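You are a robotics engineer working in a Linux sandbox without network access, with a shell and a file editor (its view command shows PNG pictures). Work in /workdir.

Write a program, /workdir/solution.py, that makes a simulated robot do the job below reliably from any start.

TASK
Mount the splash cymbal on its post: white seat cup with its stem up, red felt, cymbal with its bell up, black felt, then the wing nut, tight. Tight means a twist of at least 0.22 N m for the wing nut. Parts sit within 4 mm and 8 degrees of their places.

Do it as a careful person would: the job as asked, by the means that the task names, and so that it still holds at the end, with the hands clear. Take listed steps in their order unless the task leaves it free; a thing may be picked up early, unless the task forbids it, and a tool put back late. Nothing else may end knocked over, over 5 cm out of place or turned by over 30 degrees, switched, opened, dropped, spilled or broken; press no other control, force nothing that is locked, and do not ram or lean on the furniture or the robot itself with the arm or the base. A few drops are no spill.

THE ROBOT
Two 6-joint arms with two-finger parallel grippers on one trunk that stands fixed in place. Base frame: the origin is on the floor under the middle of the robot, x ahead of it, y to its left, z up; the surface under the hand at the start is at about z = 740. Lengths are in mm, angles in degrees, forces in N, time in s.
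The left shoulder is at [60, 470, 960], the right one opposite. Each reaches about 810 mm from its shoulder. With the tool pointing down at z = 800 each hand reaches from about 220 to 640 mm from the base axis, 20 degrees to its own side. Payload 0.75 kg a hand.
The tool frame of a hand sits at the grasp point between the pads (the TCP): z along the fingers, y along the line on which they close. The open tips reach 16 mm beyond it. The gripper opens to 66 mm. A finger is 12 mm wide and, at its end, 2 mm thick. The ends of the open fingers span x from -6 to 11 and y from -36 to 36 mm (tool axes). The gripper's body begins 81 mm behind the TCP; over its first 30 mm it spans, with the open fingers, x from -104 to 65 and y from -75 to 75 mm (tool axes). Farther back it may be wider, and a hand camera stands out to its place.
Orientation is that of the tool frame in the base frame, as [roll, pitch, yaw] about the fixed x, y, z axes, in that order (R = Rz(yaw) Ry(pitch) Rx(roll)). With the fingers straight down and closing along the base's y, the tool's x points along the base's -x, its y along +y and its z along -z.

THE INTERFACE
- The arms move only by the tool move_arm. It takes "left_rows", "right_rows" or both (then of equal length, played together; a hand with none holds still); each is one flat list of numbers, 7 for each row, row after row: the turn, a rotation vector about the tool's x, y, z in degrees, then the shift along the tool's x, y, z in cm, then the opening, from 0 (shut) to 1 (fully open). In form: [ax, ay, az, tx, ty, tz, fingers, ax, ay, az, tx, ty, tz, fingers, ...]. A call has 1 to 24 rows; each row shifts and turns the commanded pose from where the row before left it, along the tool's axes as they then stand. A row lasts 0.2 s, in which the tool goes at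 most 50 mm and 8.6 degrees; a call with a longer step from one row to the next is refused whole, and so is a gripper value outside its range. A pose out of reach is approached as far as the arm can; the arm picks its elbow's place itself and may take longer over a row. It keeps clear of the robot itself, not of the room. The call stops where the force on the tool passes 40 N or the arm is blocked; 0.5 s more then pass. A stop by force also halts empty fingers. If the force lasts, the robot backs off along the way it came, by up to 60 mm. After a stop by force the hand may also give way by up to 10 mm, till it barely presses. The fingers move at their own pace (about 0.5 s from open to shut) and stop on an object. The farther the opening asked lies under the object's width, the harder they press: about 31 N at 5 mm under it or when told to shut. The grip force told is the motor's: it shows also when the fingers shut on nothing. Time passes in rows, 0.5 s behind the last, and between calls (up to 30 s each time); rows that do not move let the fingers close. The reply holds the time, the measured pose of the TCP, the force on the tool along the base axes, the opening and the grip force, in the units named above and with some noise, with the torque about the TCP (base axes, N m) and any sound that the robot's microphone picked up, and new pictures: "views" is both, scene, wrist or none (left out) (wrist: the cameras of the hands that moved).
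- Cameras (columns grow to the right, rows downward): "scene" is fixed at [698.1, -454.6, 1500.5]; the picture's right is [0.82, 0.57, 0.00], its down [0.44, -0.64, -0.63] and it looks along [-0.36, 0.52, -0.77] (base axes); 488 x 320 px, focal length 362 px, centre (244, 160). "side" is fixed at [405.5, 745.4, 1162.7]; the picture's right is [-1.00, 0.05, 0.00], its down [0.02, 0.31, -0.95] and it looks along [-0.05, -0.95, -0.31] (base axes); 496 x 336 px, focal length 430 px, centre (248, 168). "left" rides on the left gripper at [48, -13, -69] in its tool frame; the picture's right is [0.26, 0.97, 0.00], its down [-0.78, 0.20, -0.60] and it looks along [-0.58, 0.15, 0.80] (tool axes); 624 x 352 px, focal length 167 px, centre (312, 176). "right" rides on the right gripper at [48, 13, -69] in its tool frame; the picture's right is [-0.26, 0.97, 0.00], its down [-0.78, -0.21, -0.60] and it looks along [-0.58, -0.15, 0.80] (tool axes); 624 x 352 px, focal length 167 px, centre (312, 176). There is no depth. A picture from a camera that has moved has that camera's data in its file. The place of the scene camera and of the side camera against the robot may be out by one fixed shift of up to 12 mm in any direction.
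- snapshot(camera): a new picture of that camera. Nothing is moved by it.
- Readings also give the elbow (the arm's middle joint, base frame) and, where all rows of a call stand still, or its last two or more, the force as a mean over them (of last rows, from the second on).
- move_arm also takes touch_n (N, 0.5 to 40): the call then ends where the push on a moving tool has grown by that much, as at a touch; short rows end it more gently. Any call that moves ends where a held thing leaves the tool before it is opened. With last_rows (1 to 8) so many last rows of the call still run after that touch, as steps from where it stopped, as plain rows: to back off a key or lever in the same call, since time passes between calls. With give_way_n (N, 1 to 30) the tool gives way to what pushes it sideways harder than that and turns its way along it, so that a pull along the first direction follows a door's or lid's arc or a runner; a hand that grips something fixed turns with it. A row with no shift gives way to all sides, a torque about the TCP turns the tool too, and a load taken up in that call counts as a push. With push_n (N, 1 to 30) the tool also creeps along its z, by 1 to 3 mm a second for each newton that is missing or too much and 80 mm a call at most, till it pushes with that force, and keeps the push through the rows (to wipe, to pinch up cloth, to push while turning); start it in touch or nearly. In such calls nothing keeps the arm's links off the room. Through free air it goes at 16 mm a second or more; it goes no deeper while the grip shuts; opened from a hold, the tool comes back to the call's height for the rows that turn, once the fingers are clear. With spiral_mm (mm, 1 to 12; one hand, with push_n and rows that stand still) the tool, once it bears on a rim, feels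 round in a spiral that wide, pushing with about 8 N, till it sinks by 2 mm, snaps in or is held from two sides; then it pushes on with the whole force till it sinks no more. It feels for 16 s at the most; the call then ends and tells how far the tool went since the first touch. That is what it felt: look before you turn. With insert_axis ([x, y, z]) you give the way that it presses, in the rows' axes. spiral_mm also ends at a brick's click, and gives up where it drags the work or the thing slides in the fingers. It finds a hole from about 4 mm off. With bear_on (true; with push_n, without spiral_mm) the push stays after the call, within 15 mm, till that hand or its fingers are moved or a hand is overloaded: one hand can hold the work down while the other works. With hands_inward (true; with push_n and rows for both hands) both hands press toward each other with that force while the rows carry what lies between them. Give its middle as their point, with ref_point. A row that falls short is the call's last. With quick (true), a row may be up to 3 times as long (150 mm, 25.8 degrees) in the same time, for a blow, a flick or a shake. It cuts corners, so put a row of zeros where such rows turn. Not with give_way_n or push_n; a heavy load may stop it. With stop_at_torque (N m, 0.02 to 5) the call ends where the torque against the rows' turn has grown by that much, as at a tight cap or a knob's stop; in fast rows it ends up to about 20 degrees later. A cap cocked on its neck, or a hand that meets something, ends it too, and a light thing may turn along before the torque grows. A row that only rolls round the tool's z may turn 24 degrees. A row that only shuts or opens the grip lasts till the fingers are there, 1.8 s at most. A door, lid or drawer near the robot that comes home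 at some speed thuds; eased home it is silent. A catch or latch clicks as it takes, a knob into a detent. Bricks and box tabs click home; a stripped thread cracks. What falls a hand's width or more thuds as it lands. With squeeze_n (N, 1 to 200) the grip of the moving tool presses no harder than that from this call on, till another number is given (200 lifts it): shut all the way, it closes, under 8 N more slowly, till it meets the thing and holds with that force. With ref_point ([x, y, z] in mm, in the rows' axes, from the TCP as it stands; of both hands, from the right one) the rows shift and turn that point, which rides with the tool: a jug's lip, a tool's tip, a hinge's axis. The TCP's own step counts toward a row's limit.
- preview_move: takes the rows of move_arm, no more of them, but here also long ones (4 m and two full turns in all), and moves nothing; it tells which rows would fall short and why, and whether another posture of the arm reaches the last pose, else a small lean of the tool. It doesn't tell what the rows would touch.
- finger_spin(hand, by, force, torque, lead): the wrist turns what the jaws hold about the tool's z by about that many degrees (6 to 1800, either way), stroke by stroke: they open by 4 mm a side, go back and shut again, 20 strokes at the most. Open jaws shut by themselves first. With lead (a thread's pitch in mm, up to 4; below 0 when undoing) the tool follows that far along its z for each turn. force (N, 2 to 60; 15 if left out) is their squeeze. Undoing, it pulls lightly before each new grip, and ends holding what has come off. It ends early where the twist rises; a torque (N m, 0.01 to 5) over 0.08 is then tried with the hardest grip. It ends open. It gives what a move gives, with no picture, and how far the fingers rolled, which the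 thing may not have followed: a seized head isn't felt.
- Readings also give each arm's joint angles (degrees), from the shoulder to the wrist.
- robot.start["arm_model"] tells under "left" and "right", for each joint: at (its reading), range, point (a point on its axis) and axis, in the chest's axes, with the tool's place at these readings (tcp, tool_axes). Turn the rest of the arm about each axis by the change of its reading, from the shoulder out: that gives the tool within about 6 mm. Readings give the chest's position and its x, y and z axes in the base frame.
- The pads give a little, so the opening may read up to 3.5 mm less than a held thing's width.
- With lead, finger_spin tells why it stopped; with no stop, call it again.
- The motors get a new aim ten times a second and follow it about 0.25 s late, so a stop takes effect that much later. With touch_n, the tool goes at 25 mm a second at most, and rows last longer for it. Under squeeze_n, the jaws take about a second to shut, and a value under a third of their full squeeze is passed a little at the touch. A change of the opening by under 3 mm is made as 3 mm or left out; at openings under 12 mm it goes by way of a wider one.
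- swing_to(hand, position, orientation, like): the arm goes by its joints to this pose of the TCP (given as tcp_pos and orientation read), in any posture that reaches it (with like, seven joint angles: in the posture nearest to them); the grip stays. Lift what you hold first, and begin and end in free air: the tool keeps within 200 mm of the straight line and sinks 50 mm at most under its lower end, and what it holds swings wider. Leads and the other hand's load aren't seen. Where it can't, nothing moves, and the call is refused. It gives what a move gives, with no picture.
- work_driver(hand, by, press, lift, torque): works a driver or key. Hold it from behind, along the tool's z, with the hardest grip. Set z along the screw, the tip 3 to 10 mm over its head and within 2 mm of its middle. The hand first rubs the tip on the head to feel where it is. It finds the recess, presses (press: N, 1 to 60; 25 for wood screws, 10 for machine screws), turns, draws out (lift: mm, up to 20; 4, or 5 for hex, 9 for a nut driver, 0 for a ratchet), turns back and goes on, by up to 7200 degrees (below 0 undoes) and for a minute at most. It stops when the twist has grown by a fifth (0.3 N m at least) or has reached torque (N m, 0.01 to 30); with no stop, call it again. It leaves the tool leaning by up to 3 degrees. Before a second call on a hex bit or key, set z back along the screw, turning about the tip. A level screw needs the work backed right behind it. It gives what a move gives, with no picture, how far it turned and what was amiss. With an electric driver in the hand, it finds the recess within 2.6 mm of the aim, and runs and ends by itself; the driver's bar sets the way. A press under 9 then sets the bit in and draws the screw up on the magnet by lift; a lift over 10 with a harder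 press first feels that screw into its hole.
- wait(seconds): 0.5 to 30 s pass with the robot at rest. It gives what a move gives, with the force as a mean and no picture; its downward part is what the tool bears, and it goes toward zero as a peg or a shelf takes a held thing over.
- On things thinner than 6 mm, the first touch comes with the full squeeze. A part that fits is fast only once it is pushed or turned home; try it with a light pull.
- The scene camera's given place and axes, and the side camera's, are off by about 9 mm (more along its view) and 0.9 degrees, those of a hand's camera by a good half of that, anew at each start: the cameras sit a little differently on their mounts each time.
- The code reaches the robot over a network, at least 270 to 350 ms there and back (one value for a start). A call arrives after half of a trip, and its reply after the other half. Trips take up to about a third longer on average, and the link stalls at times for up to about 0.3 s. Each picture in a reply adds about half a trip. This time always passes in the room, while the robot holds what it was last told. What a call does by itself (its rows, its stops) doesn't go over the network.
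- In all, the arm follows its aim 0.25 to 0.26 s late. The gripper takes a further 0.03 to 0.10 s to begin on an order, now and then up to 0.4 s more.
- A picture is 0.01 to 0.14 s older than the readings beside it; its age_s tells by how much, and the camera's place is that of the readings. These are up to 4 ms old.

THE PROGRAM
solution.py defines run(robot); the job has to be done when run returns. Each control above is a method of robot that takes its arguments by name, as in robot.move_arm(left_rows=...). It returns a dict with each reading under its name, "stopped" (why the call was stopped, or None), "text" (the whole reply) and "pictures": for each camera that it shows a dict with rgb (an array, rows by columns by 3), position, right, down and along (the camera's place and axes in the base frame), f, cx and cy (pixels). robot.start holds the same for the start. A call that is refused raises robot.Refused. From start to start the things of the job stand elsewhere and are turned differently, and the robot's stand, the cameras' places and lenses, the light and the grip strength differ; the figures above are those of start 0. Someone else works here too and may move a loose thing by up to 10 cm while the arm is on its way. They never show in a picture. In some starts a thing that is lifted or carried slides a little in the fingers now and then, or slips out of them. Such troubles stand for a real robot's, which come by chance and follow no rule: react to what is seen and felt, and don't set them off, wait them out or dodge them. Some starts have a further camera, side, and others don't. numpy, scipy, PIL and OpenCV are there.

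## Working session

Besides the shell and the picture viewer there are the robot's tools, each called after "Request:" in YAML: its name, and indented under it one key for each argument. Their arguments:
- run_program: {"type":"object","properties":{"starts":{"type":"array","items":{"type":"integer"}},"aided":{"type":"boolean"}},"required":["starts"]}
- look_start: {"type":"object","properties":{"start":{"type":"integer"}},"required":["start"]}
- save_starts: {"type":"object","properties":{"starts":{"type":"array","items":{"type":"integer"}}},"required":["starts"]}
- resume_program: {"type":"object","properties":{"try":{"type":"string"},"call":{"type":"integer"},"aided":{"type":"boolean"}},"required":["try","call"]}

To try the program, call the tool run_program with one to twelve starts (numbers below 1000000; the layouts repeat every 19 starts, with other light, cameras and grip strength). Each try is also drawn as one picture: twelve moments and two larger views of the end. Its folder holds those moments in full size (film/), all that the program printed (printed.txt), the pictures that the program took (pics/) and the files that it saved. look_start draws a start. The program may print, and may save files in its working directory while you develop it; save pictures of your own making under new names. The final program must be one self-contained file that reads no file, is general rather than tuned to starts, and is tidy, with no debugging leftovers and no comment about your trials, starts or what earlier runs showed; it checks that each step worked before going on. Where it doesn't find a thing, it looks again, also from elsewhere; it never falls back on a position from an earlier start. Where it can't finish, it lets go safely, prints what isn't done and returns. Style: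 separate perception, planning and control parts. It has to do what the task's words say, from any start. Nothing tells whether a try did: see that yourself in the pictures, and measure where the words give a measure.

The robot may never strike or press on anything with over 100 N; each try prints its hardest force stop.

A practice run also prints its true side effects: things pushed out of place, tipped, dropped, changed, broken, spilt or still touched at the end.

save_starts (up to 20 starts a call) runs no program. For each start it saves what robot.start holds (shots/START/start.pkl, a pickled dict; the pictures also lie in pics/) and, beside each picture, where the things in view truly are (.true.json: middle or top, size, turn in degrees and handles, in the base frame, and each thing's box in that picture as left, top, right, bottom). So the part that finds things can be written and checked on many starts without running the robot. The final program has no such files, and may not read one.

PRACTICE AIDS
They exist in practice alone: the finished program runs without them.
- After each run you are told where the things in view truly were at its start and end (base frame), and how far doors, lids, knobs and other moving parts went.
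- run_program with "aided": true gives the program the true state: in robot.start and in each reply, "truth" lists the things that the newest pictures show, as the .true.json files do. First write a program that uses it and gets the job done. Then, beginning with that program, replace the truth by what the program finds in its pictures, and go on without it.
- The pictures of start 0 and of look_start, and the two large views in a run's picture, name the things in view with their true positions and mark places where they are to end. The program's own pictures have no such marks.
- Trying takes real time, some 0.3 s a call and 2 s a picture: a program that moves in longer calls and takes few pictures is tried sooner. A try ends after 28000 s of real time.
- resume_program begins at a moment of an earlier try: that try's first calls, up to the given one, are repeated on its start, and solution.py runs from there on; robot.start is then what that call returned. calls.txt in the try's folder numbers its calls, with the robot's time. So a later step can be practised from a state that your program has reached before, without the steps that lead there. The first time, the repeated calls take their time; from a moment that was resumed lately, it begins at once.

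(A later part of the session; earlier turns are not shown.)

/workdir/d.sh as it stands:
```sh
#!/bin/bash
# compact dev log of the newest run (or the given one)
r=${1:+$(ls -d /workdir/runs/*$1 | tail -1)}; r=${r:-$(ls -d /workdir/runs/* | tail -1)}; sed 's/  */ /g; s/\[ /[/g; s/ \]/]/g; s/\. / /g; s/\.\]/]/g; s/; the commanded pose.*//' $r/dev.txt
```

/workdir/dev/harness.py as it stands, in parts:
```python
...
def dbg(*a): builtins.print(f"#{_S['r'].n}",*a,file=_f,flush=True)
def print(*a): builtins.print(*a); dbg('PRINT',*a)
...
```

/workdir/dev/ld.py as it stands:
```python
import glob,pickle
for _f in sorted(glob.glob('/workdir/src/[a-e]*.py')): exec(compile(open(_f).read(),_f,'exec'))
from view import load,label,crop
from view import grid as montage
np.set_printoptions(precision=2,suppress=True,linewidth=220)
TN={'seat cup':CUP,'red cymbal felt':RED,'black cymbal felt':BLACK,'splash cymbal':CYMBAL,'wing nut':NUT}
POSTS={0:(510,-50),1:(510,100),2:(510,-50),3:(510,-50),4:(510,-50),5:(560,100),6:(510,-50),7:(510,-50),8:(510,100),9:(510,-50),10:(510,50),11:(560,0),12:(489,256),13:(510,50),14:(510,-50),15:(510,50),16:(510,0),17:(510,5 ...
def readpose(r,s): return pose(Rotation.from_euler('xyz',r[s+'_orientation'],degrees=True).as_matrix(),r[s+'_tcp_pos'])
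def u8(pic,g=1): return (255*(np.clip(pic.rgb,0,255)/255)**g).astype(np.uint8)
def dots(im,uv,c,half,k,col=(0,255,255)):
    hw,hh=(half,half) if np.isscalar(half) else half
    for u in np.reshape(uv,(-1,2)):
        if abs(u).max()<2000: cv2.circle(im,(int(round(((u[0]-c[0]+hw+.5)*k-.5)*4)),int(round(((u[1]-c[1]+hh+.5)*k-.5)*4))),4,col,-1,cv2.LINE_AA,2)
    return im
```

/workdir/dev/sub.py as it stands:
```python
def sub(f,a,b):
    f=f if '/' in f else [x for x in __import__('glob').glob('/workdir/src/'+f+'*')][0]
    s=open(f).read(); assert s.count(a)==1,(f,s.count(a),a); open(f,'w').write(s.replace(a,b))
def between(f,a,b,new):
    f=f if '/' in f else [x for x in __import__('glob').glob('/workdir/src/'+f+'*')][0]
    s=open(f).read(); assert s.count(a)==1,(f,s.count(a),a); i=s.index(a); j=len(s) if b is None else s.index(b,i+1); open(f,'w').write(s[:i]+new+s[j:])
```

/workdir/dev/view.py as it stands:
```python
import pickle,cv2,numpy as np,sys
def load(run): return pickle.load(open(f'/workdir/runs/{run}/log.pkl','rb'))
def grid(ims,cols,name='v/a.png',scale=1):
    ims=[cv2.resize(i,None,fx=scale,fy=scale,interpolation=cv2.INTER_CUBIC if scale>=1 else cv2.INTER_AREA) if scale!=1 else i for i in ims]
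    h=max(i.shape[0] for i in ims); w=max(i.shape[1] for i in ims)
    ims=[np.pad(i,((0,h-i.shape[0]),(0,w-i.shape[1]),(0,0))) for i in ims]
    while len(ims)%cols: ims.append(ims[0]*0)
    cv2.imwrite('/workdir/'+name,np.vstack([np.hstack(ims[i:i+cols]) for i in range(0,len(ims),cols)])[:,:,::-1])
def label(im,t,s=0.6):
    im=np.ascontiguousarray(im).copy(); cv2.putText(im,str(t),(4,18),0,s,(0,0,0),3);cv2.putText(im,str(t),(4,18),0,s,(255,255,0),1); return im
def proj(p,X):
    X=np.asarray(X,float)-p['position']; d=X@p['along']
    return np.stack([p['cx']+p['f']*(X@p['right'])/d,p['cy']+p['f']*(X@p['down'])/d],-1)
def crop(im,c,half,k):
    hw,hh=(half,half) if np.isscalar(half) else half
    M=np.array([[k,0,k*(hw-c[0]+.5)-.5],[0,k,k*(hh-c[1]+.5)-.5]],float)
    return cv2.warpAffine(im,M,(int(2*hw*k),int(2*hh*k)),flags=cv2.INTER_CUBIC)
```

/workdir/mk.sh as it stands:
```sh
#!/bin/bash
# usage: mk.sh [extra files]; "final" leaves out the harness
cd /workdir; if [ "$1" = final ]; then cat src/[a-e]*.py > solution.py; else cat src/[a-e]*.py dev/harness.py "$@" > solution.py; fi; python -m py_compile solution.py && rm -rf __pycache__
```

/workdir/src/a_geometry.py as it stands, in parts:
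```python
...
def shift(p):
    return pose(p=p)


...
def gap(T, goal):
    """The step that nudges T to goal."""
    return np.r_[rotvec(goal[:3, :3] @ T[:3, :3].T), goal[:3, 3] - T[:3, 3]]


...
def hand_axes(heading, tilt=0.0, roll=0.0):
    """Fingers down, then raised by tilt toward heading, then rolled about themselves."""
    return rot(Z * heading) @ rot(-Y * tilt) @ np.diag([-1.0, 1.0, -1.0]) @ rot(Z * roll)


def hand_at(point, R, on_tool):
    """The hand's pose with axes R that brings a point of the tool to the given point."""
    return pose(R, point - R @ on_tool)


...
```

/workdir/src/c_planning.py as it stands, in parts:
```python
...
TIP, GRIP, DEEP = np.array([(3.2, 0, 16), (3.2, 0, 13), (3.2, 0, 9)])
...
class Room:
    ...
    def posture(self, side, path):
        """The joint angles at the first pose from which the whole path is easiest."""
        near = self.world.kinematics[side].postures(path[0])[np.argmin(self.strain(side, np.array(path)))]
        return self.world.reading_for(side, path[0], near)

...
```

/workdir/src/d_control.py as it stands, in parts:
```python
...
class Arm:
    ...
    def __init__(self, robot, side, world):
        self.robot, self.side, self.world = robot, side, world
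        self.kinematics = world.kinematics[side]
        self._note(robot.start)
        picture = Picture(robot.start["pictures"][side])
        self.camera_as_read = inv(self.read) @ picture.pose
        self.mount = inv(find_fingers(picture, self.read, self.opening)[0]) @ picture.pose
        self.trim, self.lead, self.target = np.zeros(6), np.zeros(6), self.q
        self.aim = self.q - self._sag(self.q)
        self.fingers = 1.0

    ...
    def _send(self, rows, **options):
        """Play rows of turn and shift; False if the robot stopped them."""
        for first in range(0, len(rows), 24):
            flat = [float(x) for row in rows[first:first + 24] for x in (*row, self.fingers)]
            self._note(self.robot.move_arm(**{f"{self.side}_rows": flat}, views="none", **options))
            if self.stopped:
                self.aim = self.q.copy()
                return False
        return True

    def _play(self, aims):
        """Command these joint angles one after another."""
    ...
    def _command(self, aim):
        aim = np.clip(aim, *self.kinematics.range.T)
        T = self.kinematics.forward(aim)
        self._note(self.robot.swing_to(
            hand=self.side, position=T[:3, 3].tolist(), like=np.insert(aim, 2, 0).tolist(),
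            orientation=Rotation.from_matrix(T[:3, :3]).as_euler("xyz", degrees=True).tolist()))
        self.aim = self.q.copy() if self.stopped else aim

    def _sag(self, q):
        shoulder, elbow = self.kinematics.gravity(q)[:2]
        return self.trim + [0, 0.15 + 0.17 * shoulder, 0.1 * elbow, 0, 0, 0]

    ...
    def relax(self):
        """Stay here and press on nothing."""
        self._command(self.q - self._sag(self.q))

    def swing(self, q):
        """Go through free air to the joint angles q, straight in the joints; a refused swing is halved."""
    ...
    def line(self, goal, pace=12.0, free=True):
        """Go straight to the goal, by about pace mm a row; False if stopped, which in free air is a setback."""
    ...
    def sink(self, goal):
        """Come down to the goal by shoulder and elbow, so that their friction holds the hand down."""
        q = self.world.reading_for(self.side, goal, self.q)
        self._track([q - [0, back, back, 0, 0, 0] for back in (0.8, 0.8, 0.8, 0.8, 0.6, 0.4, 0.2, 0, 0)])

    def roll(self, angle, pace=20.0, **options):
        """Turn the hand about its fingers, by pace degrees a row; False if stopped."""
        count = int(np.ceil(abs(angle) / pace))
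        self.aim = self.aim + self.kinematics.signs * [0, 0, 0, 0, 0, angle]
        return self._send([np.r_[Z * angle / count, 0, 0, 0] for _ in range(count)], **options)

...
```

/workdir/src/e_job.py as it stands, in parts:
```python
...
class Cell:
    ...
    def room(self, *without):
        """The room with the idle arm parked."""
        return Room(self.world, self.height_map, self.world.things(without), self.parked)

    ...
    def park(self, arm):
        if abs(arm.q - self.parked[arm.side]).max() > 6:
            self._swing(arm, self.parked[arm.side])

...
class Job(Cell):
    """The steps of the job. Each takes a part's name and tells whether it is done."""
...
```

```bash
cd /workdir; ./d.sh | cut -c1-450; ./d.sh 034_start1 | grep -E "stroke|onpost|!" | cut -c1-200 | head -60
```

```text
#37 -1.2/0.6 -0.6/0.4 -0.2/0.4 0.4/0.1 0.9/0.0 1.1/0.1 1.5/-0.0 1.3/-0.1 0.7/-0.1 0.2/0.1 -0.3/0.1 -0.7/-0.0 -1.2/-0.0 -1.5/0.2 -1.6/0.0 -1.3/0.2 -1.1/-0.2 -1.1/-0.1 -1.3/0.1 -1.4/0.1 -1.6/-0.1 -1.2/-0.0 -0.6/-0.1 -0.1/-0.1 0.5/0.3 0.9/0.4 0.9/0.4 1.3/0.2 1.0/0.1 0.9/0.2 1.2/0.3 1.1/0.2 1.5/0.0 1.3/-0.0
#52 0.7/1.0 [-0.2 0.7 -3] 0.6/0.9 -4.2 0.6/0.4 -7.0 0.6/0.5 -6.6 
 1.2/0.7 [1.1 -0.5 1.1] 1.0/0.6 -2.0 0.7/0.3 -6.2 0.7/0.4 -5.5 
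 0.8/1.0 [1.2 -0.7 -1.1] 0.7/1.1 -2.0 0.6/0.8 -4.7 0.6/0.7 -4.9 

#54 1.3/0.5 -8.3 1.5/0.2 [0.4 0.4 1.6]
#56 1.6/-0.2 -2.3 1.4/-0.1 [-2 1.2 -1.4]
#58 1.2/0.5 -4.8 1.2/-0.1 [-0.9 0.2 -4]
#58 END t 85.7
#205 onpost wing nut 0.43 [-0.1 -0.4 7.6] y151 t2 true [510 100 864] y150 t0 z111
#214 stroke l False from -0 47:-0.02 95:-0.06 142:-0.06 155:-0.09 off [2.8 2.1 -5.7]
#215 onpost wing nut 0.54 [0.4 0.5 9.1] y23 t2 true [510 100 864] y23 t0 z111
#222 ! move_arm stopped in row 19 (left hand): the held thing left the tool
#226 stroke l False from -52 -5:-0.01 43:-0.06 91:-0.08 127:-0.02! 154:-0.04 off [2.4 1.3 -6.2]
#227 onpost wing nut 0.46 [0.2 0.6 9.1] y27 t3 true [510 100 863] y-153 t0 z110
#237 stroke l False from -57 -10:-0.06 38:-0.06 86:-0.05 134:-0.07 155:-0.07 off [2.8 0.6 7.2]
#238 onpost wing nut 0.50 [0.8 0.5 8.7] y27 t3 true [510 100 862] y27 t0 z110
#245 ! move_arm stopped in row 22 (left hand): the held thing left the tool
#249 stroke l False from -56 -9:-0.03 40:-0.03 88:-0.10 130:-0.04! 154:-0.06 off [1.7 0.2 5.3]
#250 onpost wing nut 0.50 [0.8 0.6 8.3] y33 t1 true [510 100 862] y-147 t0 z109
#260 stroke l False from -62 -15:-0.03 33:-0.03 81:-0.06 129:-0.04 155:-0.03 off [2 2.8 3.9]
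#261 onpost wing nut 0.41 [-0.9 -0.5 4] y32 t2 true [510 100 861] y32 t0 z108
#271 stroke l False from -61 -14:-0.08 34:-0.01 82:-0.04 130:-0.07 155:-0.07 off [2.9 -0.9 5.1]
#272 onpost wing nut 0.48 [1.1 0.8 7.8] y21 t1 true [510 100 861] y-159 t0 z108
#282 stroke l False from -51 -4:-0.09 44:-0.06 92:-0.09 140:-0.06 155:-0.02 off [3.4 2.1 7.8]
#283 onpost wing nut 0.53 [1.1 0.8 6.9] y30 t1 true [510 100 860] y29 t0 z107
#293 stroke l False from -59 -12:-0.03 36:-0.03 84:-0.07 132:-0.09 155:-0.04 off [2.4 -0.5 6]
#294 onpost wing nut 0.56 [1 0.8 6.3] y25 t1 true [510 100 859] y-155 t0 z107
#304 stroke l False from -55 -8:-0.01 40:-0.01 88:-0.06 137:-0.02 155:-0.05 off [4.5 1.8 4.8]
#305 onpost wing nut 0.56 [0.6 0.6 4.6] y26 t1 true [510 100 859] y26 t0 z106
#312 ! move_arm stopped in row 18 (left hand): the held thing left the tool
#316 stroke l False from -56 -9:-0.04 40:-0.01 88:-0.07 123:-0.00! 154:-0.07 off [-0.1 -0.9 4.5]
#317 onpost wing nut 0.47 [0.5 0.8 4.2] y26 t1 true [510 100 858] y-153 t0 z105
#327 stroke l False from -56 -8:-0.03 40:-0.11 88:-0.05 136:-0.01 155:-0.01 off [4.9 1.4 5.7]
#328 onpost wing nut 0.44 [0.9 0.7 3.4] y27 t3 true [510 100 857] y28 t0 z105
#338 stroke l False from -56 -9:-0.06 39:-0.04 87:-0.09 135:-0.07 155:-0.03 off [2.5 -1.5 7]
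#339 onpost wing nut 0.48 [0.7 0.8 3.5] y25 t0 true [510 100 857] y-155 t0 z104
#349 stroke l False from -55 -8:-0.08 41:-0.03 89:-0.06 137:-0.07 155:-0.00 off [-1.8 -22.1 15.2]
#350 onpost wing nut 0.38 [-0.6 -1.5 -1.1] y103 t4 true [510 100 856] y103 t0 z104
#358 ! move_arm stopped in row 16 (left hand): the torque grew by the amount asked
#359 ! move_arm stopped in row 1 (left hand): the held thing left the tool
#363 stroke l False from -132 -85:0.01 -37:-0.02 11:-0.03 59:-0.01 87:-0.16! 132:-0.12 155:-0.11 off [0.7 0.5 6.1]
#364 onpost wing nut 0.50 [0.8 0.8 3.2] y31 t0 true [510 100 857] y31 t0 z104
#370 ! move_arm stopped in row 23 (left hand): the torque grew by the amount asked
#372 ! move_arm stopped in row 7 (left hand): the torque grew by the amount asked
#374 stroke l True from -61 -13:-0.09 35:-0.03 73:-0.15! 74:-0.16! off [-1.4 -1.3 8.9]
#375 onpost wing nut 0.47 [-0.7 0.4 -0.2] y122 t2 true [510 100 856] y-58 t0 z103
```

```bash
cd /workdir; cat dev/j1.py; python dev/j1.py 034_start1 left 226 252 200 2>&1 | cut -c1-200
```

```text
from ld import *
import sys
L=load(sys.argv[1]); side=sys.argv[2]; a,b=map(int,sys.argv[3:5]); n0=int(sys.argv[5]) if len(sys.argv)>5 else 0
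K=Kinematics(L['model'][side],np.array([0,0,960.])); cmd=None
for i,(name,k,r) in enumerate(L['calls']):
    n=i+1+n0
    if name=='swing_to' and k['hand']==side: cmd=pose(Rotation.from_euler('xyz',k['orientation'],degrees=True).as_matrix(),k['position'])
    elif name=='move_arm' and side+'_rows' in k and cmd is not None:
        for row in np.reshape(k[side+'_rows'],(-1,7)): cmd=cmd@pose(rot(row[:3]),row[3:6]*10)
    else: continue
    T=readpose(r,side); q=K.inverse(T,np.array(r[side+'_joint angles'])[K.JOINTS])
    if r.get('stopped'): cmd=T
    if a<=n<=b:
        aim=K.inverse(cmd,q); g=K.gravity(q); sag=np.array([0,0.15+0.17*g[0],0.1*g[1],0,0,0]); fr=np.array([0.17,0.6+0.075*abs(g[0]),0.45,0.2,0.25,0.22])
        print(n,name[:4],len(k.get(side+'_rows',[]))//7,T[:3,3].round(1),'q',q[:3].round(2),'lead',((aim+sag-q)/fr).round(1),'op',r[side+'_opening'],'F',r[side+'_contact_force'],round(r[side+'_ft_torque'][2],2),'STOP' if r.get('stopped') else '')
226 move 1 [510.9 102.8 866.3] q [39.65 44.89 58.16] lead [-0.7  1.4  0.3  0.2  1.3 -0.8] op 66.0 F [0.2, 0.4, 0.8] -0.04 
228 move 10 [510.4 103.4 865.8] q [39.57 44.91 58.18] lead [-0.4  1.3  0.3 -0.6  0.5  1.7] op 66.0 F [-2.7, 1.6, -0.7] -0.02 
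229 move 10 [512.   99.8 887.1] q [39.57 42.87 58.08] lead [ 0.1  2.1  0.9 -0.6  1.4 -1.4] op 66.0 F [-0.4, 0.5, 0.2] 0.0 
230 move 1 [511.1 101.1 884.2] q [39.55 42.88 58.58] lead [ 0.2  2.1 -0.2 -0.2  2.2 -1.1] op 25.9 F [1.0, -0.9, 1.5] -0.01 
231 move 24 [510.8 101.1 882.4] q [39.6  43.22 58.27] lead [-0.1  1.9  0.4  0.2  1.  -3. ] op 26.6 F [-2.5, 2.3, 1.7] 0.05 
232 move 24 [509.3  99.2 883.6] q [39.78 43.17 58.12] lead [-1.1  1.9  0.7 -0.8  0.3 -4.1] op 25.1 F [-4.3, 1.5, 5.8] 0.04 
233 move 24 [507.7  98.2 882.8] q [39.89 43.21 58.17] lead [-1.7  1.9  0.6 -2.  -0.1 -2.3] op 24.9 F [-2.0, -0.1, 2.1] 0.06 
234 move 24 [508.  100.6 880.5] q [39.78 43.42 58.17] lead [-1.   1.7  0.6 -0.6 -1.5 -1.9] op 24.9 F [-4.6, 2.1, 1.2] 0.07 
235 move 11 [508.5 101.1 880.1] q [39.73 43.41 58.27] lead [-0.7  1.7  0.5 -0.3 -1.  -3.2] op 24.8 F [-6.4, 5.2, -1.1] 0.07 
236 move 4 [511.4 101.9 879.9] q [39.5  43.48 58.24] lead [ 0.6  1.6  0.5 -0.   1.1  2. ] op 24.8 F [1.2, 0.3, 1.9] 0.03 
237 move 1 [511.3 101.9 879.8] q [39.51 43.53 58.16] lead [ 0.6  1.6  0.7 -0.1  0.7  0.7] op 66.0 F [-1.5, 1.7, -0.7] -0.03 
239 move 10 [510.9 101.9 879.7] q [39.51 43.5  58.23] lead [ 0.5  1.6  0.5 -0.1  0.6  2.2] op 66.0 F [2.0, -0.7, 0.4] 0.0 
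240 move 9 [512.6  99.6 880.9] q [39.74 43.43 58.26] lead [-0.   1.7  0.7  0.4  1.4 -0.4] op 66.0 F [-2.5, 2.0, 0.1] 0.01 
241 move 1 [513.4 101.8 879.9] q [39.55 43.53 58.22] lead [ 1.1  1.6  0.8  0.9  0.4 -0.3] op 26.2 F [1.7, -0.6, 0.7] -0.05 
242 move 24 [511.6 100.2 878. ] q [39.69 43.52 58.6 ] lead [ 0.3  1.6 -0.1 -0.7  2.2 -2.7] op 26.2 F [-0.7, -0.7, 1.3] 0.04 
243 move 24 [510.   98.7 877.8] q [39.9  43.58 58.51] lead [-0.9  1.6  0.  -0.7  1.5 -1.4] op 25.3 F [-1.6, -0.8, 1.5] 0.03 
244 move 24 [508.3  98.4 877.4] q [40.   43.65 58.41] lead [-1.4  1.5  0.3 -1.5 -0.3 -2.1] op 26.2 F [-4.2, 2.4, 1.6] 0.1 
245 move 24 [509.7 100.4 877.4] q [39.79 43.6  58.5 ] lead [0.  1.3 0.8 0.  0.  0. ] op 25.6 F [-2.0, 2.1, 0.6] 0.04 STOP
246 move 2 [509.6 101.3 877.1] q [39.72 43.6  58.54] lead [ 0.4  1.3  0.7 -0.1 -0.6  1.6] op 25.2 F [-2.1, 1.6, -0.3] 0.01 
247 move 17 [508.3 102.4 874.8] q [39.69 43.56 59.01] lead [ 0.6  1.3 -0.3 -0.7 -0.2 -1.3] op 25.5 F [-3.9, 3.8, -2.1] 0.05 
248 move 4 [509.3 101.2 877.2] q [39.74 43.57 58.57] lead [ 0.3  1.3  0.7 -0.3 -0.7  2.2] op 25.3 F [-1.6, 0.5, 0.3] 0.0 
249 move 1 [510.1 101.6 877.2] q [39.7  43.56 58.61] lead [ 0.5  1.3  0.6  0.4 -0.  -0.9] op 65.5 F [-0.1, 0.0, -0.1] 0.01 
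251 move 10 [509.8 101.1 877.1] q [39.72 43.54 58.66] lead [0.3 1.3 0.5 0.1 0.2 2.8] op 65.5 F [2.6, -2.1, 0.7] 0.02 
252 move 9 [511.4 102.8 880.1] q [39.41 43.53 58.07] lead [-0.2  1.6  1.2 -0.5 -1.  -0. ] op 65.5 F [-3.0, 2.1, 0.3] -0.04 
```

```bash
cd /workdir; cat > dev/x_fric.py <<'E'

def _run(robot):
    job=Job(robot); a=job.arms['left']; room=job.room()
    job.park(job.arms['right'])
    T=hand_at(np.array([584.,215,852]),hand_axes(-26,11,-55),TIP)
    a.swing(room.posture('left',[shift(60*Z)@T])); a.line(shift(30*Z)@T)
    def rep():
        return '%.1f:%.1f/%.1f'%(a.q[1],*(a.aim+a._sag(a.q)-a.q)[1:3])
    L=[]
    for s in [0.5]*13:
        a._play([a.aim+[0,s,0,0,0,0]]); L.append(rep())
    dbg(*L)
    for k in range(4):
        a.line(shift(-7*Z)@T,3); a._command(a.q); L=[rep(),'%.1f'%gap(T,a.pose)[5]]
        a.sink(T); L+=[rep(),gap(T,a.pose)[3:]]
        a._send([np.zeros(6)]*10); L+=[rep(),gap(T,a.pose)[3:]]
        dbg(*L)
    for k in range(4):
        a.line(shift(-7*Z)@T,3); a._command(a.q); L=[rep(),'%.1f'%gap(T,a.pose)[5]]
        a.line(shift(20*Z)@T,4); L+=[rep(),gap(T,a.pose)[3:]]
        a.line(T,3); L+=[rep(),gap(T,a.pose)[3:]]
        dbg(*L)
E
./mk.sh dev/x_fric.py
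```

```text
(no output)
```

Request:
run_program:
  starts: [1]
  aided: true

```text
start 1: the program ran to its end; ended at 101 s after 48 calls; force stops 0; side effects: amp leaflet is still touched; picture: runs/037_start1/film.png
truly, at the start (base frame, mm): seat cup middle [379.0, 36.0, 756.0], turned 58.0 degrees; red cymbal felt middle [463.0, 203.0, 746.0], turned -75.0 degrees; splash cymbal middle [469.0, 321.0, 794.0], turned -111.0 degrees; black cymbal felt middle [352.0, -152.0, 746.0], turned -17.0 degrees; wing nut middle [506.0, -117.0, 750.0], turned -67.0 degrees; cymbal rest middle [469.0, 321.0, 775.0], turned -111.0 degrees; amplifier leaflet middle [696.0, 320.0, 873.0], turned 90.0 degrees; brass base plate middle [450.0, -315.0, 761.0], turned -90.0 degrees
truly, at the end (base frame, mm): seat cup middle [379.0, 36.0, 756.0], turned 58.0 degrees; red cymbal felt middle [463.0, 203.0, 746.0], turned -75.0 degrees; splash cymbal middle [469.0, 321.0, 794.0], turned -111.0 degrees; black cymbal felt middle [352.0, -152.0, 746.0], turned -17.0 degrees; wing nut middle [506.0, -117.0, 750.0], turned -67.0 degrees; amplifier leaflet middle [701.0, 319.0, 873.0], turned 90.0 degrees; cymbal rest middle [469.0, 321.0, 775.0], turned -111.0 degrees; white spacer middle [430.0, -455.0, 747.0], turned -90.0 degrees; amplifier chassis middle [950.0, 270.0, 797.0], turned 90.0 degrees; brass base plate middle [450.0, -315.0, 761.0], turned -90.0 degrees; power tube middle [915.0, 23.0, 794.0], turned 90.0 degrees; rectifier tube middle [915.0, -35.0, 788.0], turned 90.0 degrees; pickup cover middle [555.0, -315.0, 748.0], turned -93.0 degrees
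```

```bash
cd /workdir; ./d.sh | cut -c1-450
```

```text
#3 move l [586.7 218.1 903.2] miss [-0 -0.8 0.3 2.7 0.2 5.1] F [-0.8 -1 10.4]
#16 42.4:2.0/0.8 42.3:2.6/0.7 42.4:3.0/0.8 42.5:3.4/1.0 42.6:3.8/1.1 42.6:4.3/1.0 42.6:4.8/0.9 42.6:5.3/0.8 42.7:5.7/1.0 42.7:6.2/0.9 42.8:6.6/1.0 42.7:7.2/1.0 42.8:7.6/1.0
#17 move l [596.4 217.6 899.4] miss [-0.3 -5.1 -0.3 12.4 -0.3 38.3] F [-4.9 0 30.4]
#20 41.4:1.7/0.3 31.5 41.5:3.9/1.4 [9.6 0.3 32.5] 41.4:3.9/1.2 [9.5 0.8 32.2]
#21 move l [595.9 218 899.7] miss [-0.4 -5 -0.7 11.9 0.1 38.6] F [-6.1 3 24.8]
#24 41.4:1.6/0.3 31.5 41.6:3.8/1.6 [10 -0 32.7] 41.6:3.7/1.6 [9.9 0.5 32.4]
#25 move l [596.2 218 899.6] miss [-0.5 -5.1 -0.7 12.2 0.1 38.5] F [-4.5 0.4 27.7]
#28 41.3:1.6/0.3 31.4 41.5:3.8/1.5 [9.9 0.4 32.8] 41.5:3.9/1.4 [9.9 0.7 32.7]
#29 move l [596.2 217.9 899.6] miss [-0.4 -5.1 -1 12.2 -0 38.5] F [-5.1 3.7 25.6]
#32 41.4:1.6/0.4 31.4 41.5:3.9/1.3 [10.2 0.9 32] 41.5:3.8/1.4 [9.7 1.2 32.1]
#33 move l [596.8 218.4 899.4] miss [-0.4 -5.3 -1.1 12.8 0.5 38.3] F [-1.9 0.3 30.3]
#35 move l [589.9 219.2 901.9] miss [0.2 -2.2 -1 5.9 1.3 13.8] F [-1 0.7 8.2]
#36 move l [595.1 218 900] miss [-0.4 -4.4 -0.6 11.1 0.1 31.9] F [-2.1 0.7 24.4]
#36 41.4:1.5/0.5 31.4 42.0:2.3/0.1 [5.9 1.3 33.8] 41.6:3.7/1.4 [11.1 0.1 31.9]
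#37 move l [596.5 217.1 900] miss [-0.6 -5 -0.3 12.5 -0.8 38.9] F [-2.1 2.6 25.2]
#39 move l [589.8 219.2 902.2] miss [-0 -2.1 -1 5.8 1.3 14.1] F [0.3 -0.1 8.2]
#40 move l [594.5 218.1 900.3] miss [-0.5 -4.3 -0.9 10.5 0.2 32.2] F [0.1 1.6 23]
#40 41.6:1.6/0.4 31.7 42.0:2.3/0.1 [5.8 1.3 34.1] 41.5:3.9/1.3 [10.5 0.2 32.2]
#41 move l [596.4 217.4 899.9] miss [-0.6 -5.1 -0.5 12.4 -0.5 38.8] F [-0.3 0.8 27.5]
#43 move l [589.5 219.2 901.8] miss [0.1 -2.1 -1 5.5 1.3 13.7] F [-3.2 1.8 6.8]
#44 move l [594.3 218.1 900.1] miss [-0.4 -4.3 -0.6 10.3 0.2 32] F [-1.1 0.5 23.2]
#44 41.4:1.6/0.3 31.6 42.0:2.3/-0.0 [5.5 1.3 33.7] 41.5:3.8/1.3 [10.3 0.2 32]
#45 move l [595.4 217.7 900] miss [-0.5 -4.9 -0.5 11.4 -0.2 38.9] F [-6.1 5.1 23.3]
#47 move l [589.9 218.7 902.3] miss [-0.1 -2.1 -0.8 5.9 0.8 14.2] F [-2.1 0.7 7.8]
#48 move l [594.8 217.3 900.3] miss [-0.5 -4.2 -0.4 10.8 -0.6 32.2] F [-1.5 0.5 25.2]
#48 41.4:1.5/0.5 31.8 42.0:2.3/0.2 [5.9 0.8 34.2] 41.7:3.7/1.7 [10.8 -0.6 32.2]
#48 END t 101.3
```

```bash
cd /workdir; sed -i 's/np.array(\[584.,215,852\]),hand_axes(-26,11,-55)/np.array([510.,100,852]),hand_axes(-40,11,-55)/' dev/x_fric.py; ./mk.sh dev/x_fric.py
```

```text
(no output)
```

Request:
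run_program:
  starts: [1]
  aided: true

```text
start 1: the program ran to its end; ended at 83 s after 48 calls; force stops 0; side effects: none; picture: runs/038_start1/film.png
truly, at the start (base frame, mm): seat cup middle [379.0, 36.0, 756.0], turned 58.0 degrees; red cymbal felt middle [463.0, 203.0, 746.0], turned -75.0 degrees; splash cymbal middle [469.0, 321.0, 794.0], turned -111.0 degrees; black cymbal felt middle [352.0, -152.0, 746.0], turned -17.0 degrees; wing nut middle [506.0, -117.0, 750.0], turned -67.0 degrees; cymbal rest middle [469.0, 321.0, 775.0], turned -111.0 degrees; amplifier leaflet middle [696.0, 320.0, 873.0], turned 90.0 degrees; brass base plate middle [450.0, -315.0, 761.0], turned -90.0 degrees
truly, at the end (base frame, mm): seat cup middle [379.0, 36.0, 756.0], turned 58.0 degrees; red cymbal felt middle [463.0, 203.0, 746.0], turned -75.0 degrees; splash cymbal middle [469.0, 321.0, 794.0], turned -111.0 degrees; black cymbal felt middle [352.0, -152.0, 746.0], turned -17.0 degrees; wing nut middle [506.0, -117.0, 750.0], turned -67.0 degrees; cymbal rest middle [469.0, 321.0, 775.0], turned -111.0 degrees; amplifier leaflet middle [696.0, 320.0, 873.0], turned 90.0 degrees; white spacer middle [430.0, -455.0, 747.0], turned -90.0 degrees; brass base plate middle [450.0, -315.0, 761.0], turned -90.0 degrees; pickup leaflet middle [724.0, -230.0, 873.0], turned -90.0 degrees; power tube middle [915.0, 23.0, 794.0], turned 90.0 degrees; pickup cover middle [555.0, -315.0, 748.0], turned -93.0 degrees; rectifier tube middle [915.0, -35.0, 788.0], turned 90.0 degrees
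```

```bash
cd /workdir; ./d.sh | cut -c1-450
```

```text
#16 42.9:1.4/0.2 43.7:1.2/0.1 44.1:1.2/0.2 44.5:1.4/0.1 45.3:1.0/0.1 45.6:1.2/0.1 45.9:1.5/-0.0 46.4:1.5/-0.2 47.0:1.4/-0.3 47.5:1.4/-0.1 48.1:1.3/-0.2 48.9:1.0/0.2 48.9:1.5/-0.0
#20 44.8:1.5/0.1 -12.3 44.0:1.4/0.1 [-0.3 2.6 -0.8] 44.0:1.4/-0.1 [-0.8 2.9 -2]
#24 44.7:1.3/0.2 -8.8 43.8:1.5/0.3 [-0.7 -0 1.8] 43.9:1.4/0.2 [-1.3 0.3 0.4]
#28 44.9:1.3/0.3 -9.3 43.9:1.5/-0.0 [-1.3 1.4 -0.7] 43.9:1.4/-0.0 [-1.8 1.4 -1.4]
#32 45.0:1.3/0.3 -11.6 44.0:1.3/0.2 [-0.5 1.5 -0.8] 44.0:1.3/0.0 [-0.9 2 -1.9]
#36 44.7:1.2/0.4 -10.4 43.5:-1.7/-0.1 [-0.6 0.3 17.4] 44.0:1.3/0.5 [0.1 0.1 1]
#40 44.8:1.4/0.2 -8.5 43.6:-1.8/0.2 [0.4 -0.3 17.8] 44.2:1.1/0.8 [-0.3 -0.4 0.3]
#44 44.8:1.3/0.2 -10.3 43.0:-1.2/-0.6 [-0 -0 19] 44.1:1.2/0.6 [0.6 0.5 0.4]
#48 44.7:1.4/0.2 -9.8 43.3:-1.5/-0.2 [-0.1 0.2 18] 44.1:1.3/0.4 [-0.3 -0.3 0]
#48 END t 82.9
```

```bash
cd /workdir/dev; python - <<'E'
from ld import *
import glob,collections,re
seen=collections.OrderedDict()
for d in sorted(glob.glob('/workdir/runs/0[23]*')):
    try: L=load(d.split('/')[-1])
    except Exception as e: continue
    for name,k,r in L['calls']:
        if r.get('stopped'):
            key=name+re.sub(r'[\d.]+','N',r['stopped'])
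            seen.setdefault(key,[0,r['stopped'],[l for l in r['text'].split('\n') if not l.startswith(('left_','right_','t:','chest','left j','right j'))],list(r.keys())])[0]+=1
for k,v in seen.items(): print(v[0],k[:8],v[1],'|',v[2][1:])
print(v[3])
E
```

```text
31 move_arm stopped in row 4 (left hand): the torque grew by the amount asked; the commanded pose is now the measured one | []
14 move_arm stopped in row 1 (left hand): the held thing left the tool; the commanded pose is now the measured one | []
4 move_arm stopped in row 4 (right hand): it sank and bears again, or is held from two sides; the commanded pose is now the measured one | ['stopped in row 4 (right hand): it sank and bears again, or is held from two sides; the commanded pose is now the measured one']
6 move_arm stopped in row 4 (left hand): it sank and bears again, or is held from two sides; the commanded pose is now the measured one | ['stopped in row 4 (left hand): it sank and bears again, or is held from two sides; the commanded pose is now the measured one']
10 move_arm stopped in row 3 (left hand): the force on the tool passed its limit at 40 N (the readings are from after the stop); the commanded pose is now the measured one | ['stopped in row 3 (left hand): the force on the tool passed its limit at 40 N (the readings are from after the stop); the commanded pose is now the measured one']
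1 swing_to stopped (left hand): the held thing left the tool; the commanded pose is now the measured one | ['stopped (left hand): the held thing left the tool; the commanded pose is now the measured one']
6 move_arm stopped in row 8 (right hand): the held thing left the tool; the commanded pose is now the measured one | []
7 move_arm stopped in row 1 (right hand): the force on the tool passed its limit at 40 N (the readings are from after the stop); the commanded pose is now the measured one | ['stopped in row 1 (right hand): the force on the tool passed its limit at 40 N (the readings are from after the stop); the commanded pose is now the measured one']
5 move_arm stopped in row 6 (right hand): the torque grew by the amount asked; the commanded pose is now the measured one | ['stopped in row 6 (right hand): the torque grew by the amount asked; the commanded pose is now the measured one']
2 swing_to stopped (right hand): the held thing left the tool; the commanded pose is now the measured one | ['stopped (right hand): the held thing left the tool; the commanded pose is now the measured one']
['stopped', 'text', 't', 'left_tcp_pos', 'left_orientation', 'left_contact_force', 'left_ft_torque', 'left_opening', 'left_grip_force', 'left_joint angles', 'left_elbow', 'right_tcp_pos', 'right_orientation', 'right_contact_force', 'right_ft_torque', 'right_opening', 'right_grip_force', 'right_joint angles', 'right_elbow', 'chest position', 'chest axes', 'stops so far', 'stopped (right hand)', 'truth']
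```

```bash
cd /workdir; cat > dev/x_fric.py <<'E'

def _run(robot):
    job=Job(robot); a=job.arms['left']; room=job.room()
    job.park(job.arms['right'])
    T=hand_at(np.array([510.,100,890]),hand_axes(-40,11,-55),TIP)
    a.swing(room.posture('left',[shift(60*Z)@T])); a.line(shift(30*Z)@T)
    def rep():
        return '%.1f:%.1f/%.1f'%(a.q[1],*(a.aim+a._sag(a.q)-a.q)[1:3])
    def band(tag):
        L=[tag,rep()]
        for s in [2,2,-2,-2,-2,2,2]:
            a._play([a.aim+[0,s*f,0,0,0,0] for f in np.linspace(0.1,1,10)]); L.append(rep())
        dbg(*L)
    band('plain')
    for k in range(3):
        a.line(shift(30*Z)@T); a.line(T,3)
        if k==1: a._play([a.aim-[0,2,0,0,0,0]])
        dbg('before',rep())
        for i in range(6):
            if not a.roll(48*(-1)**i,8,stop_at_torque=0.02): break
        dbg('after',rep())
        band('stop')
        a.relax(); band('relaxed')
E
./mk.sh dev/x_fric.py
```

```text
(no output)
```

Request:
run_program:
  starts: [1]
  aided: true

```text
start 1: the program ran to its end; ended at 33 s after 13 calls; force stops 0; side effects: none; picture: runs/039_start1/film.png
truly, at the start (base frame, mm): seat cup middle [379.0, 36.0, 756.0], turned 58.0 degrees; red cymbal felt middle [463.0, 203.0, 746.0], turned -75.0 degrees; splash cymbal middle [469.0, 321.0, 794.0], turned -111.0 degrees; black cymbal felt middle [352.0, -152.0, 746.0], turned -17.0 degrees; wing nut middle [506.0, -117.0, 750.0], turned -67.0 degrees; cymbal rest middle [469.0, 321.0, 775.0], turned -111.0 degrees; amplifier leaflet middle [696.0, 320.0, 873.0], turned 90.0 degrees; brass base plate middle [450.0, -315.0, 761.0], turned -90.0 degrees
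truly, at the end (base frame, mm): seat cup middle [379.0, 36.0, 756.0], turned 58.0 degrees; red cymbal felt middle [463.0, 203.0, 746.0], turned -75.0 degrees; splash cymbal middle [469.0, 321.0, 794.0], turned -111.0 degrees; black cymbal felt middle [352.0, -152.0, 746.0], turned -17.0 degrees; wing nut middle [506.0, -117.0, 750.0], turned -67.0 degrees; cymbal rest middle [469.0, 321.0, 775.0], turned -111.0 degrees; amplifier leaflet middle [696.0, 320.0, 873.0], turned 90.0 degrees; white spacer middle [430.0, -455.0, 747.0], turned -90.0 degrees; brass base plate middle [450.0, -315.0, 761.0], turned -90.0 degrees; pickup leaflet middle [724.0, -230.0, 873.0], turned -90.0 degrees; power tube middle [915.0, 23.0, 794.0], turned 90.0 degrees; pickup cover middle [555.0, -315.0, 748.0], turned -93.0 degrees; rectifier tube middle [915.0, -35.0, 788.0], turned 90.0 degrees
CRASH 
              ~~~~~^^^^^^^^^^
  File "solution.py", line 2002, in <lambda>
    hook(Arm,'roll',lambda r,a,ang,pace=20,**k: k and _S['rolls'].append(f"{_S['fork'].roll(a.pose):.0f}:{a.twist:.2f}{'' if r else '!'}"))
                                                      ~~^^^^^^^^^
KeyError: 'rolls'
```

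```bash
cd /workdir; ./d.sh | cut -c1-450
```

```text
#10 plain 41.7:1.1/1.0 43.1:1.7/-0.6 45.5:1.3/-0.4 45.6:-0.8/-0.1 44.3:-1.5/0.3 42.4:-1.6/0.3 42.2:0.6/-0.1 43.3:1.5/-0.3
#12 before 42.5:1.1/0.9
#13 Traceback (most recent call last):
 File "solution.py", line 2028, in run
 try: _run(robot)
 ~~~~^^^^^^^
 File "solution.py", line 2053, in _run
 if not a.roll(48*(-1)**i,8,stop_at_torque=0.02): break
 ~~~~~~^^^^^^^^^^^^^^^^^^^^^^^^^^^^^^^^^^
 File "solution.py", line 1972, in new
 if after: after(r,*a,**k)
 ~~~~~^^^^^^^^^^
 File "solution.py", line 2002, in <lambda>
 hook(Arm,'roll',lambda r,a,ang,pace=20,**k: k and _S['rolls'].append(f"{_S['fork'].roll(a.pose):.0f}:{a.twist:.2f}{'' if r else '!'}"))
 ~~^^^^^^^^^
KeyError: 'rolls'

#13 END t 32.4
```

```bash
cd /workdir; sed -i "s/hook(Arm,'roll',lambda r,a,ang,pace=20,\*\*k: k and /hook(Arm,'roll',lambda r,a,ang,pace=20,**k: k and 'rolls' in _S and /" dev/harness.py; ./mk.sh dev/x_fric.py
```

```text
(no output)
```

Request:
run_program:
  starts: [1]
  aided: true

```text
start 1: the program ran to its end; ended at 211 s after 80 calls; force stops 0; side effects: none; picture: runs/040_start1/film.png
truly, at the start (base frame, mm): seat cup middle [379.0, 36.0, 756.0], turned 58.0 degrees; red cymbal felt middle [463.0, 203.0, 746.0], turned -75.0 degrees; splash cymbal middle [469.0, 321.0, 794.0], turned -111.0 degrees; black cymbal felt middle [352.0, -152.0, 746.0], turned -17.0 degrees; wing nut middle [506.0, -117.0, 750.0], turned -67.0 degrees; cymbal rest middle [469.0, 321.0, 775.0], turned -111.0 degrees; amplifier leaflet middle [696.0, 320.0, 873.0], turned 90.0 degrees; brass base plate middle [450.0, -315.0, 761.0], turned -90.0 degrees
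truly, at the end (base frame, mm): seat cup middle [379.0, 36.0, 756.0], turned 58.0 degrees; red cymbal felt middle [463.0, 203.0, 746.0], turned -75.0 degrees; splash cymbal middle [469.0, 321.0, 794.0], turned -111.0 degrees; black cymbal felt middle [352.0, -152.0, 746.0], turned -17.0 degrees; wing nut middle [506.0, -117.0, 750.0], turned -67.0 degrees; cymbal rest middle [469.0, 321.0, 775.0], turned -111.0 degrees; amplifier leaflet middle [696.0, 320.0, 873.0], turned 90.0 degrees; white spacer middle [430.0, -455.0, 747.0], turned -90.0 degrees; brass base plate middle [450.0, -315.0, 761.0], turned -90.0 degrees; pickup leaflet middle [724.0, -230.0, 873.0], turned -90.0 degrees; power tube middle [915.0, 23.0, 794.0], turned 90.0 degrees; pickup cover middle [555.0, -315.0, 748.0], turned -93.0 degrees; rectifier tube middle [915.0, -35.0, 788.0], turned 90.0 degrees
```

```bash
cd /workdir; ./d.sh | cut -c1-450
```

```text
#10 plain 42.0:0.7/1.5 43.5:1.3/-0.3 45.4:1.4/-0.5 45.5:-0.7/-0.1 44.5:-1.7/0.2 42.2:-1.5/0.5 42.1:0.7/-0.1 43.2:1.6/-0.3
#12 before 42.1:1.4/0.2
#18 after 42.6:0.9/0.2
#25 stop 42.6:0.9/0.2 44.3:1.3/0.1 46.1:1.5/-0.3 46.1:-0.5/0.1 45.0:-1.4/0.1 43.0:-1.4/0.0 42.9:0.6/-0.3 44.3:1.2/-0.3
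#33 relaxed 44.3:-0.0/0.1 45.1:1.3/-0.0 47.0:1.3/0.0 47.3:-1.0/0.2 45.8:-1.5/0.0 44.0:-1.6/0.2 43.7:0.6/-0.1 45.4:0.9/0.3
#36 before 42.5:-1.0/0.4
#42 after 42.1:-0.6/0.5
#49 stop 42.1:-0.6/0.5 42.2:1.4/0.1 44.3:1.2/-0.0 44.4:-0.9/-0.1 43.2:-1.7/0.2 41.3:-1.7/0.4 41.1:0.4/0.2 42.3:1.2/0.1
#57 relaxed 42.4:-0.1/0.1 43.1:1.3/0.0 45.1:1.2/-0.2 45.1:-0.8/0.4 43.9:-1.6/0.4 41.8:-1.5/0.2 41.7:0.6/-0.2 43.2:1.1/-0.1
#59 before 42.5:1.0/0.8
#65 after 42.8:0.7/0.3
#72 stop 42.8:0.7/0.3 44.1:1.4/0.0 46.5:1.1/-0.0 46.5:-1.0/0.3 45.1:-1.6/0.4 43.1:-1.6/0.3 43.0:0.5/0.0 44.1:1.4/-0.0
#80 relaxed 44.2:-0.1/0.1 44.7:1.4/-0.1 46.5:1.6/-0.3 46.8:-0.6/-0.1 45.8:-1.6/-0.1 43.6:-1.4/0.2 43.5:0.7/-0.0 45.2:1.0/0.0
#80 END t 211.1
```

```bash
cd /workdir; python - <<'E'
s=open('dev/x_fric.py').read()
s=s.replace("if not a.roll(48*(-1)**i,8,stop_at_torque=0.02): break","if not a._send([np.r_[0,0,0,0.5*(-1)**i,0,0]]*5,touch_n=0.5): break").replace("band('plain')","").replace("[2,2,-2,-2,-2,2,2]","[3,-6,3]").replace("a.relax(); band('relaxed')","a.relax(); band('relaxed')")
open('dev/x_fric.py','w').write(s)
E
./mk.sh dev/x_fric.py
```

```text
(no output)
```

Request:
run_program:
  starts: [1]

```text
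start 1: the program ran to its end; ended at 78 s after 34 calls; force stops 0; side effects: none; picture: runs/041_start1/film.png
truly, at the start (base frame, mm): seat cup middle [379.0, 36.0, 756.0], turned 58.0 degrees; red cymbal felt middle [463.0, 203.0, 746.0], turned -75.0 degrees; splash cymbal middle [469.0, 321.0, 794.0], turned -111.0 degrees; black cymbal felt middle [352.0, -152.0, 746.0], turned -17.0 degrees; wing nut middle [506.0, -117.0, 750.0], turned -67.0 degrees; cymbal rest middle [469.0, 321.0, 775.0], turned -111.0 degrees; amplifier leaflet middle [696.0, 320.0, 873.0], turned 90.0 degrees; brass base plate middle [450.0, -315.0, 761.0], turned -90.0 degrees
truly, at the end (base frame, mm): seat cup middle [379.0, 36.0, 756.0], turned 58.0 degrees; red cymbal felt middle [463.0, 203.0, 746.0], turned -75.0 degrees; splash cymbal middle [469.0, 321.0, 794.0], turned -111.0 degrees; black cymbal felt middle [352.0, -152.0, 746.0], turned -17.0 degrees; wing nut middle [506.0, -117.0, 750.0], turned -67.0 degrees; cymbal rest middle [469.0, 321.0, 775.0], turned -111.0 degrees; amplifier leaflet middle [696.0, 320.0, 873.0], turned 90.0 degrees; white spacer middle [430.0, -455.0, 747.0], turned -90.0 degrees; brass base plate middle [450.0, -315.0, 761.0], turned -90.0 degrees; pickup leaflet middle [724.0, -230.0, 873.0], turned -90.0 degrees; power tube middle [915.0, 23.0, 794.0], turned 90.0 degrees; pickup cover middle [555.0, -315.0, 748.0], turned -93.0 degrees
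```

```bash
cd /workdir; ./d.sh | cut -c1-450
```

```text
#5 before 42.3:1.2/0.9
#6 ! move_arm stopped in row 2 (left hand): the force on the tool changed by as much as was asked; the c
#6 after 42.4:1.6/0.4
#9 stop 42.4:1.6/0.4 44.2:2.8/0.7 41.0:-0.1/0.6 41.2:2.8/0.5
#13 relaxed 41.2:0.0/0.1 42.4:1.8/-0.3 39.4:-1.2/0.0 39.6:1.6/-0.1
#16 before 42.1:-0.5/0.0
#17 ! move_arm stopped in row 2 (left hand): the force on the tool changed by as much as was asked; the c
#17 after 42.0:1.6/0.4
#20 stop 42.0:1.6/0.4 43.9:2.7/0.5 40.8:-0.2/0.7 41.1:2.5/0.5
#24 relaxed 41.2:-0.1/0.2 42.8:1.4/0.0 39.4:-1.3/0.1 39.3:1.8/-0.4
#26 before 42.3:1.2/0.7
#27 ! move_arm stopped in row 3 (left hand): the force on the tool changed by as much as was asked; the c
#27 after 42.3:1.6/0.4
#30 stop 42.3:1.6/0.4 44.4:2.6/0.5 40.7:0.3/0.4 41.1:2.9/-0.0
#34 relaxed 41.1:-0.0/0.1 42.7:1.4/-0.2 39.2:-1.1/-0.1 39.4:1.7/-0.2
#34 END t 78.3
```

```bash
cd /workdir; python - <<'E'
import sys; sys.path.insert(0,'dev')
from sub import *
sub('d',"""                self.aim = self.q.copy()
                return False""","""                self.aim = self.q - self._sag(self.q)
                return False""")
sub('d',"self.aim = self.q.copy() if self.stopped else aim","self.aim = self.q - self._sag(self.q) if self.stopped else aim")
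E
./mk.sh
```

```text
(no output)
```

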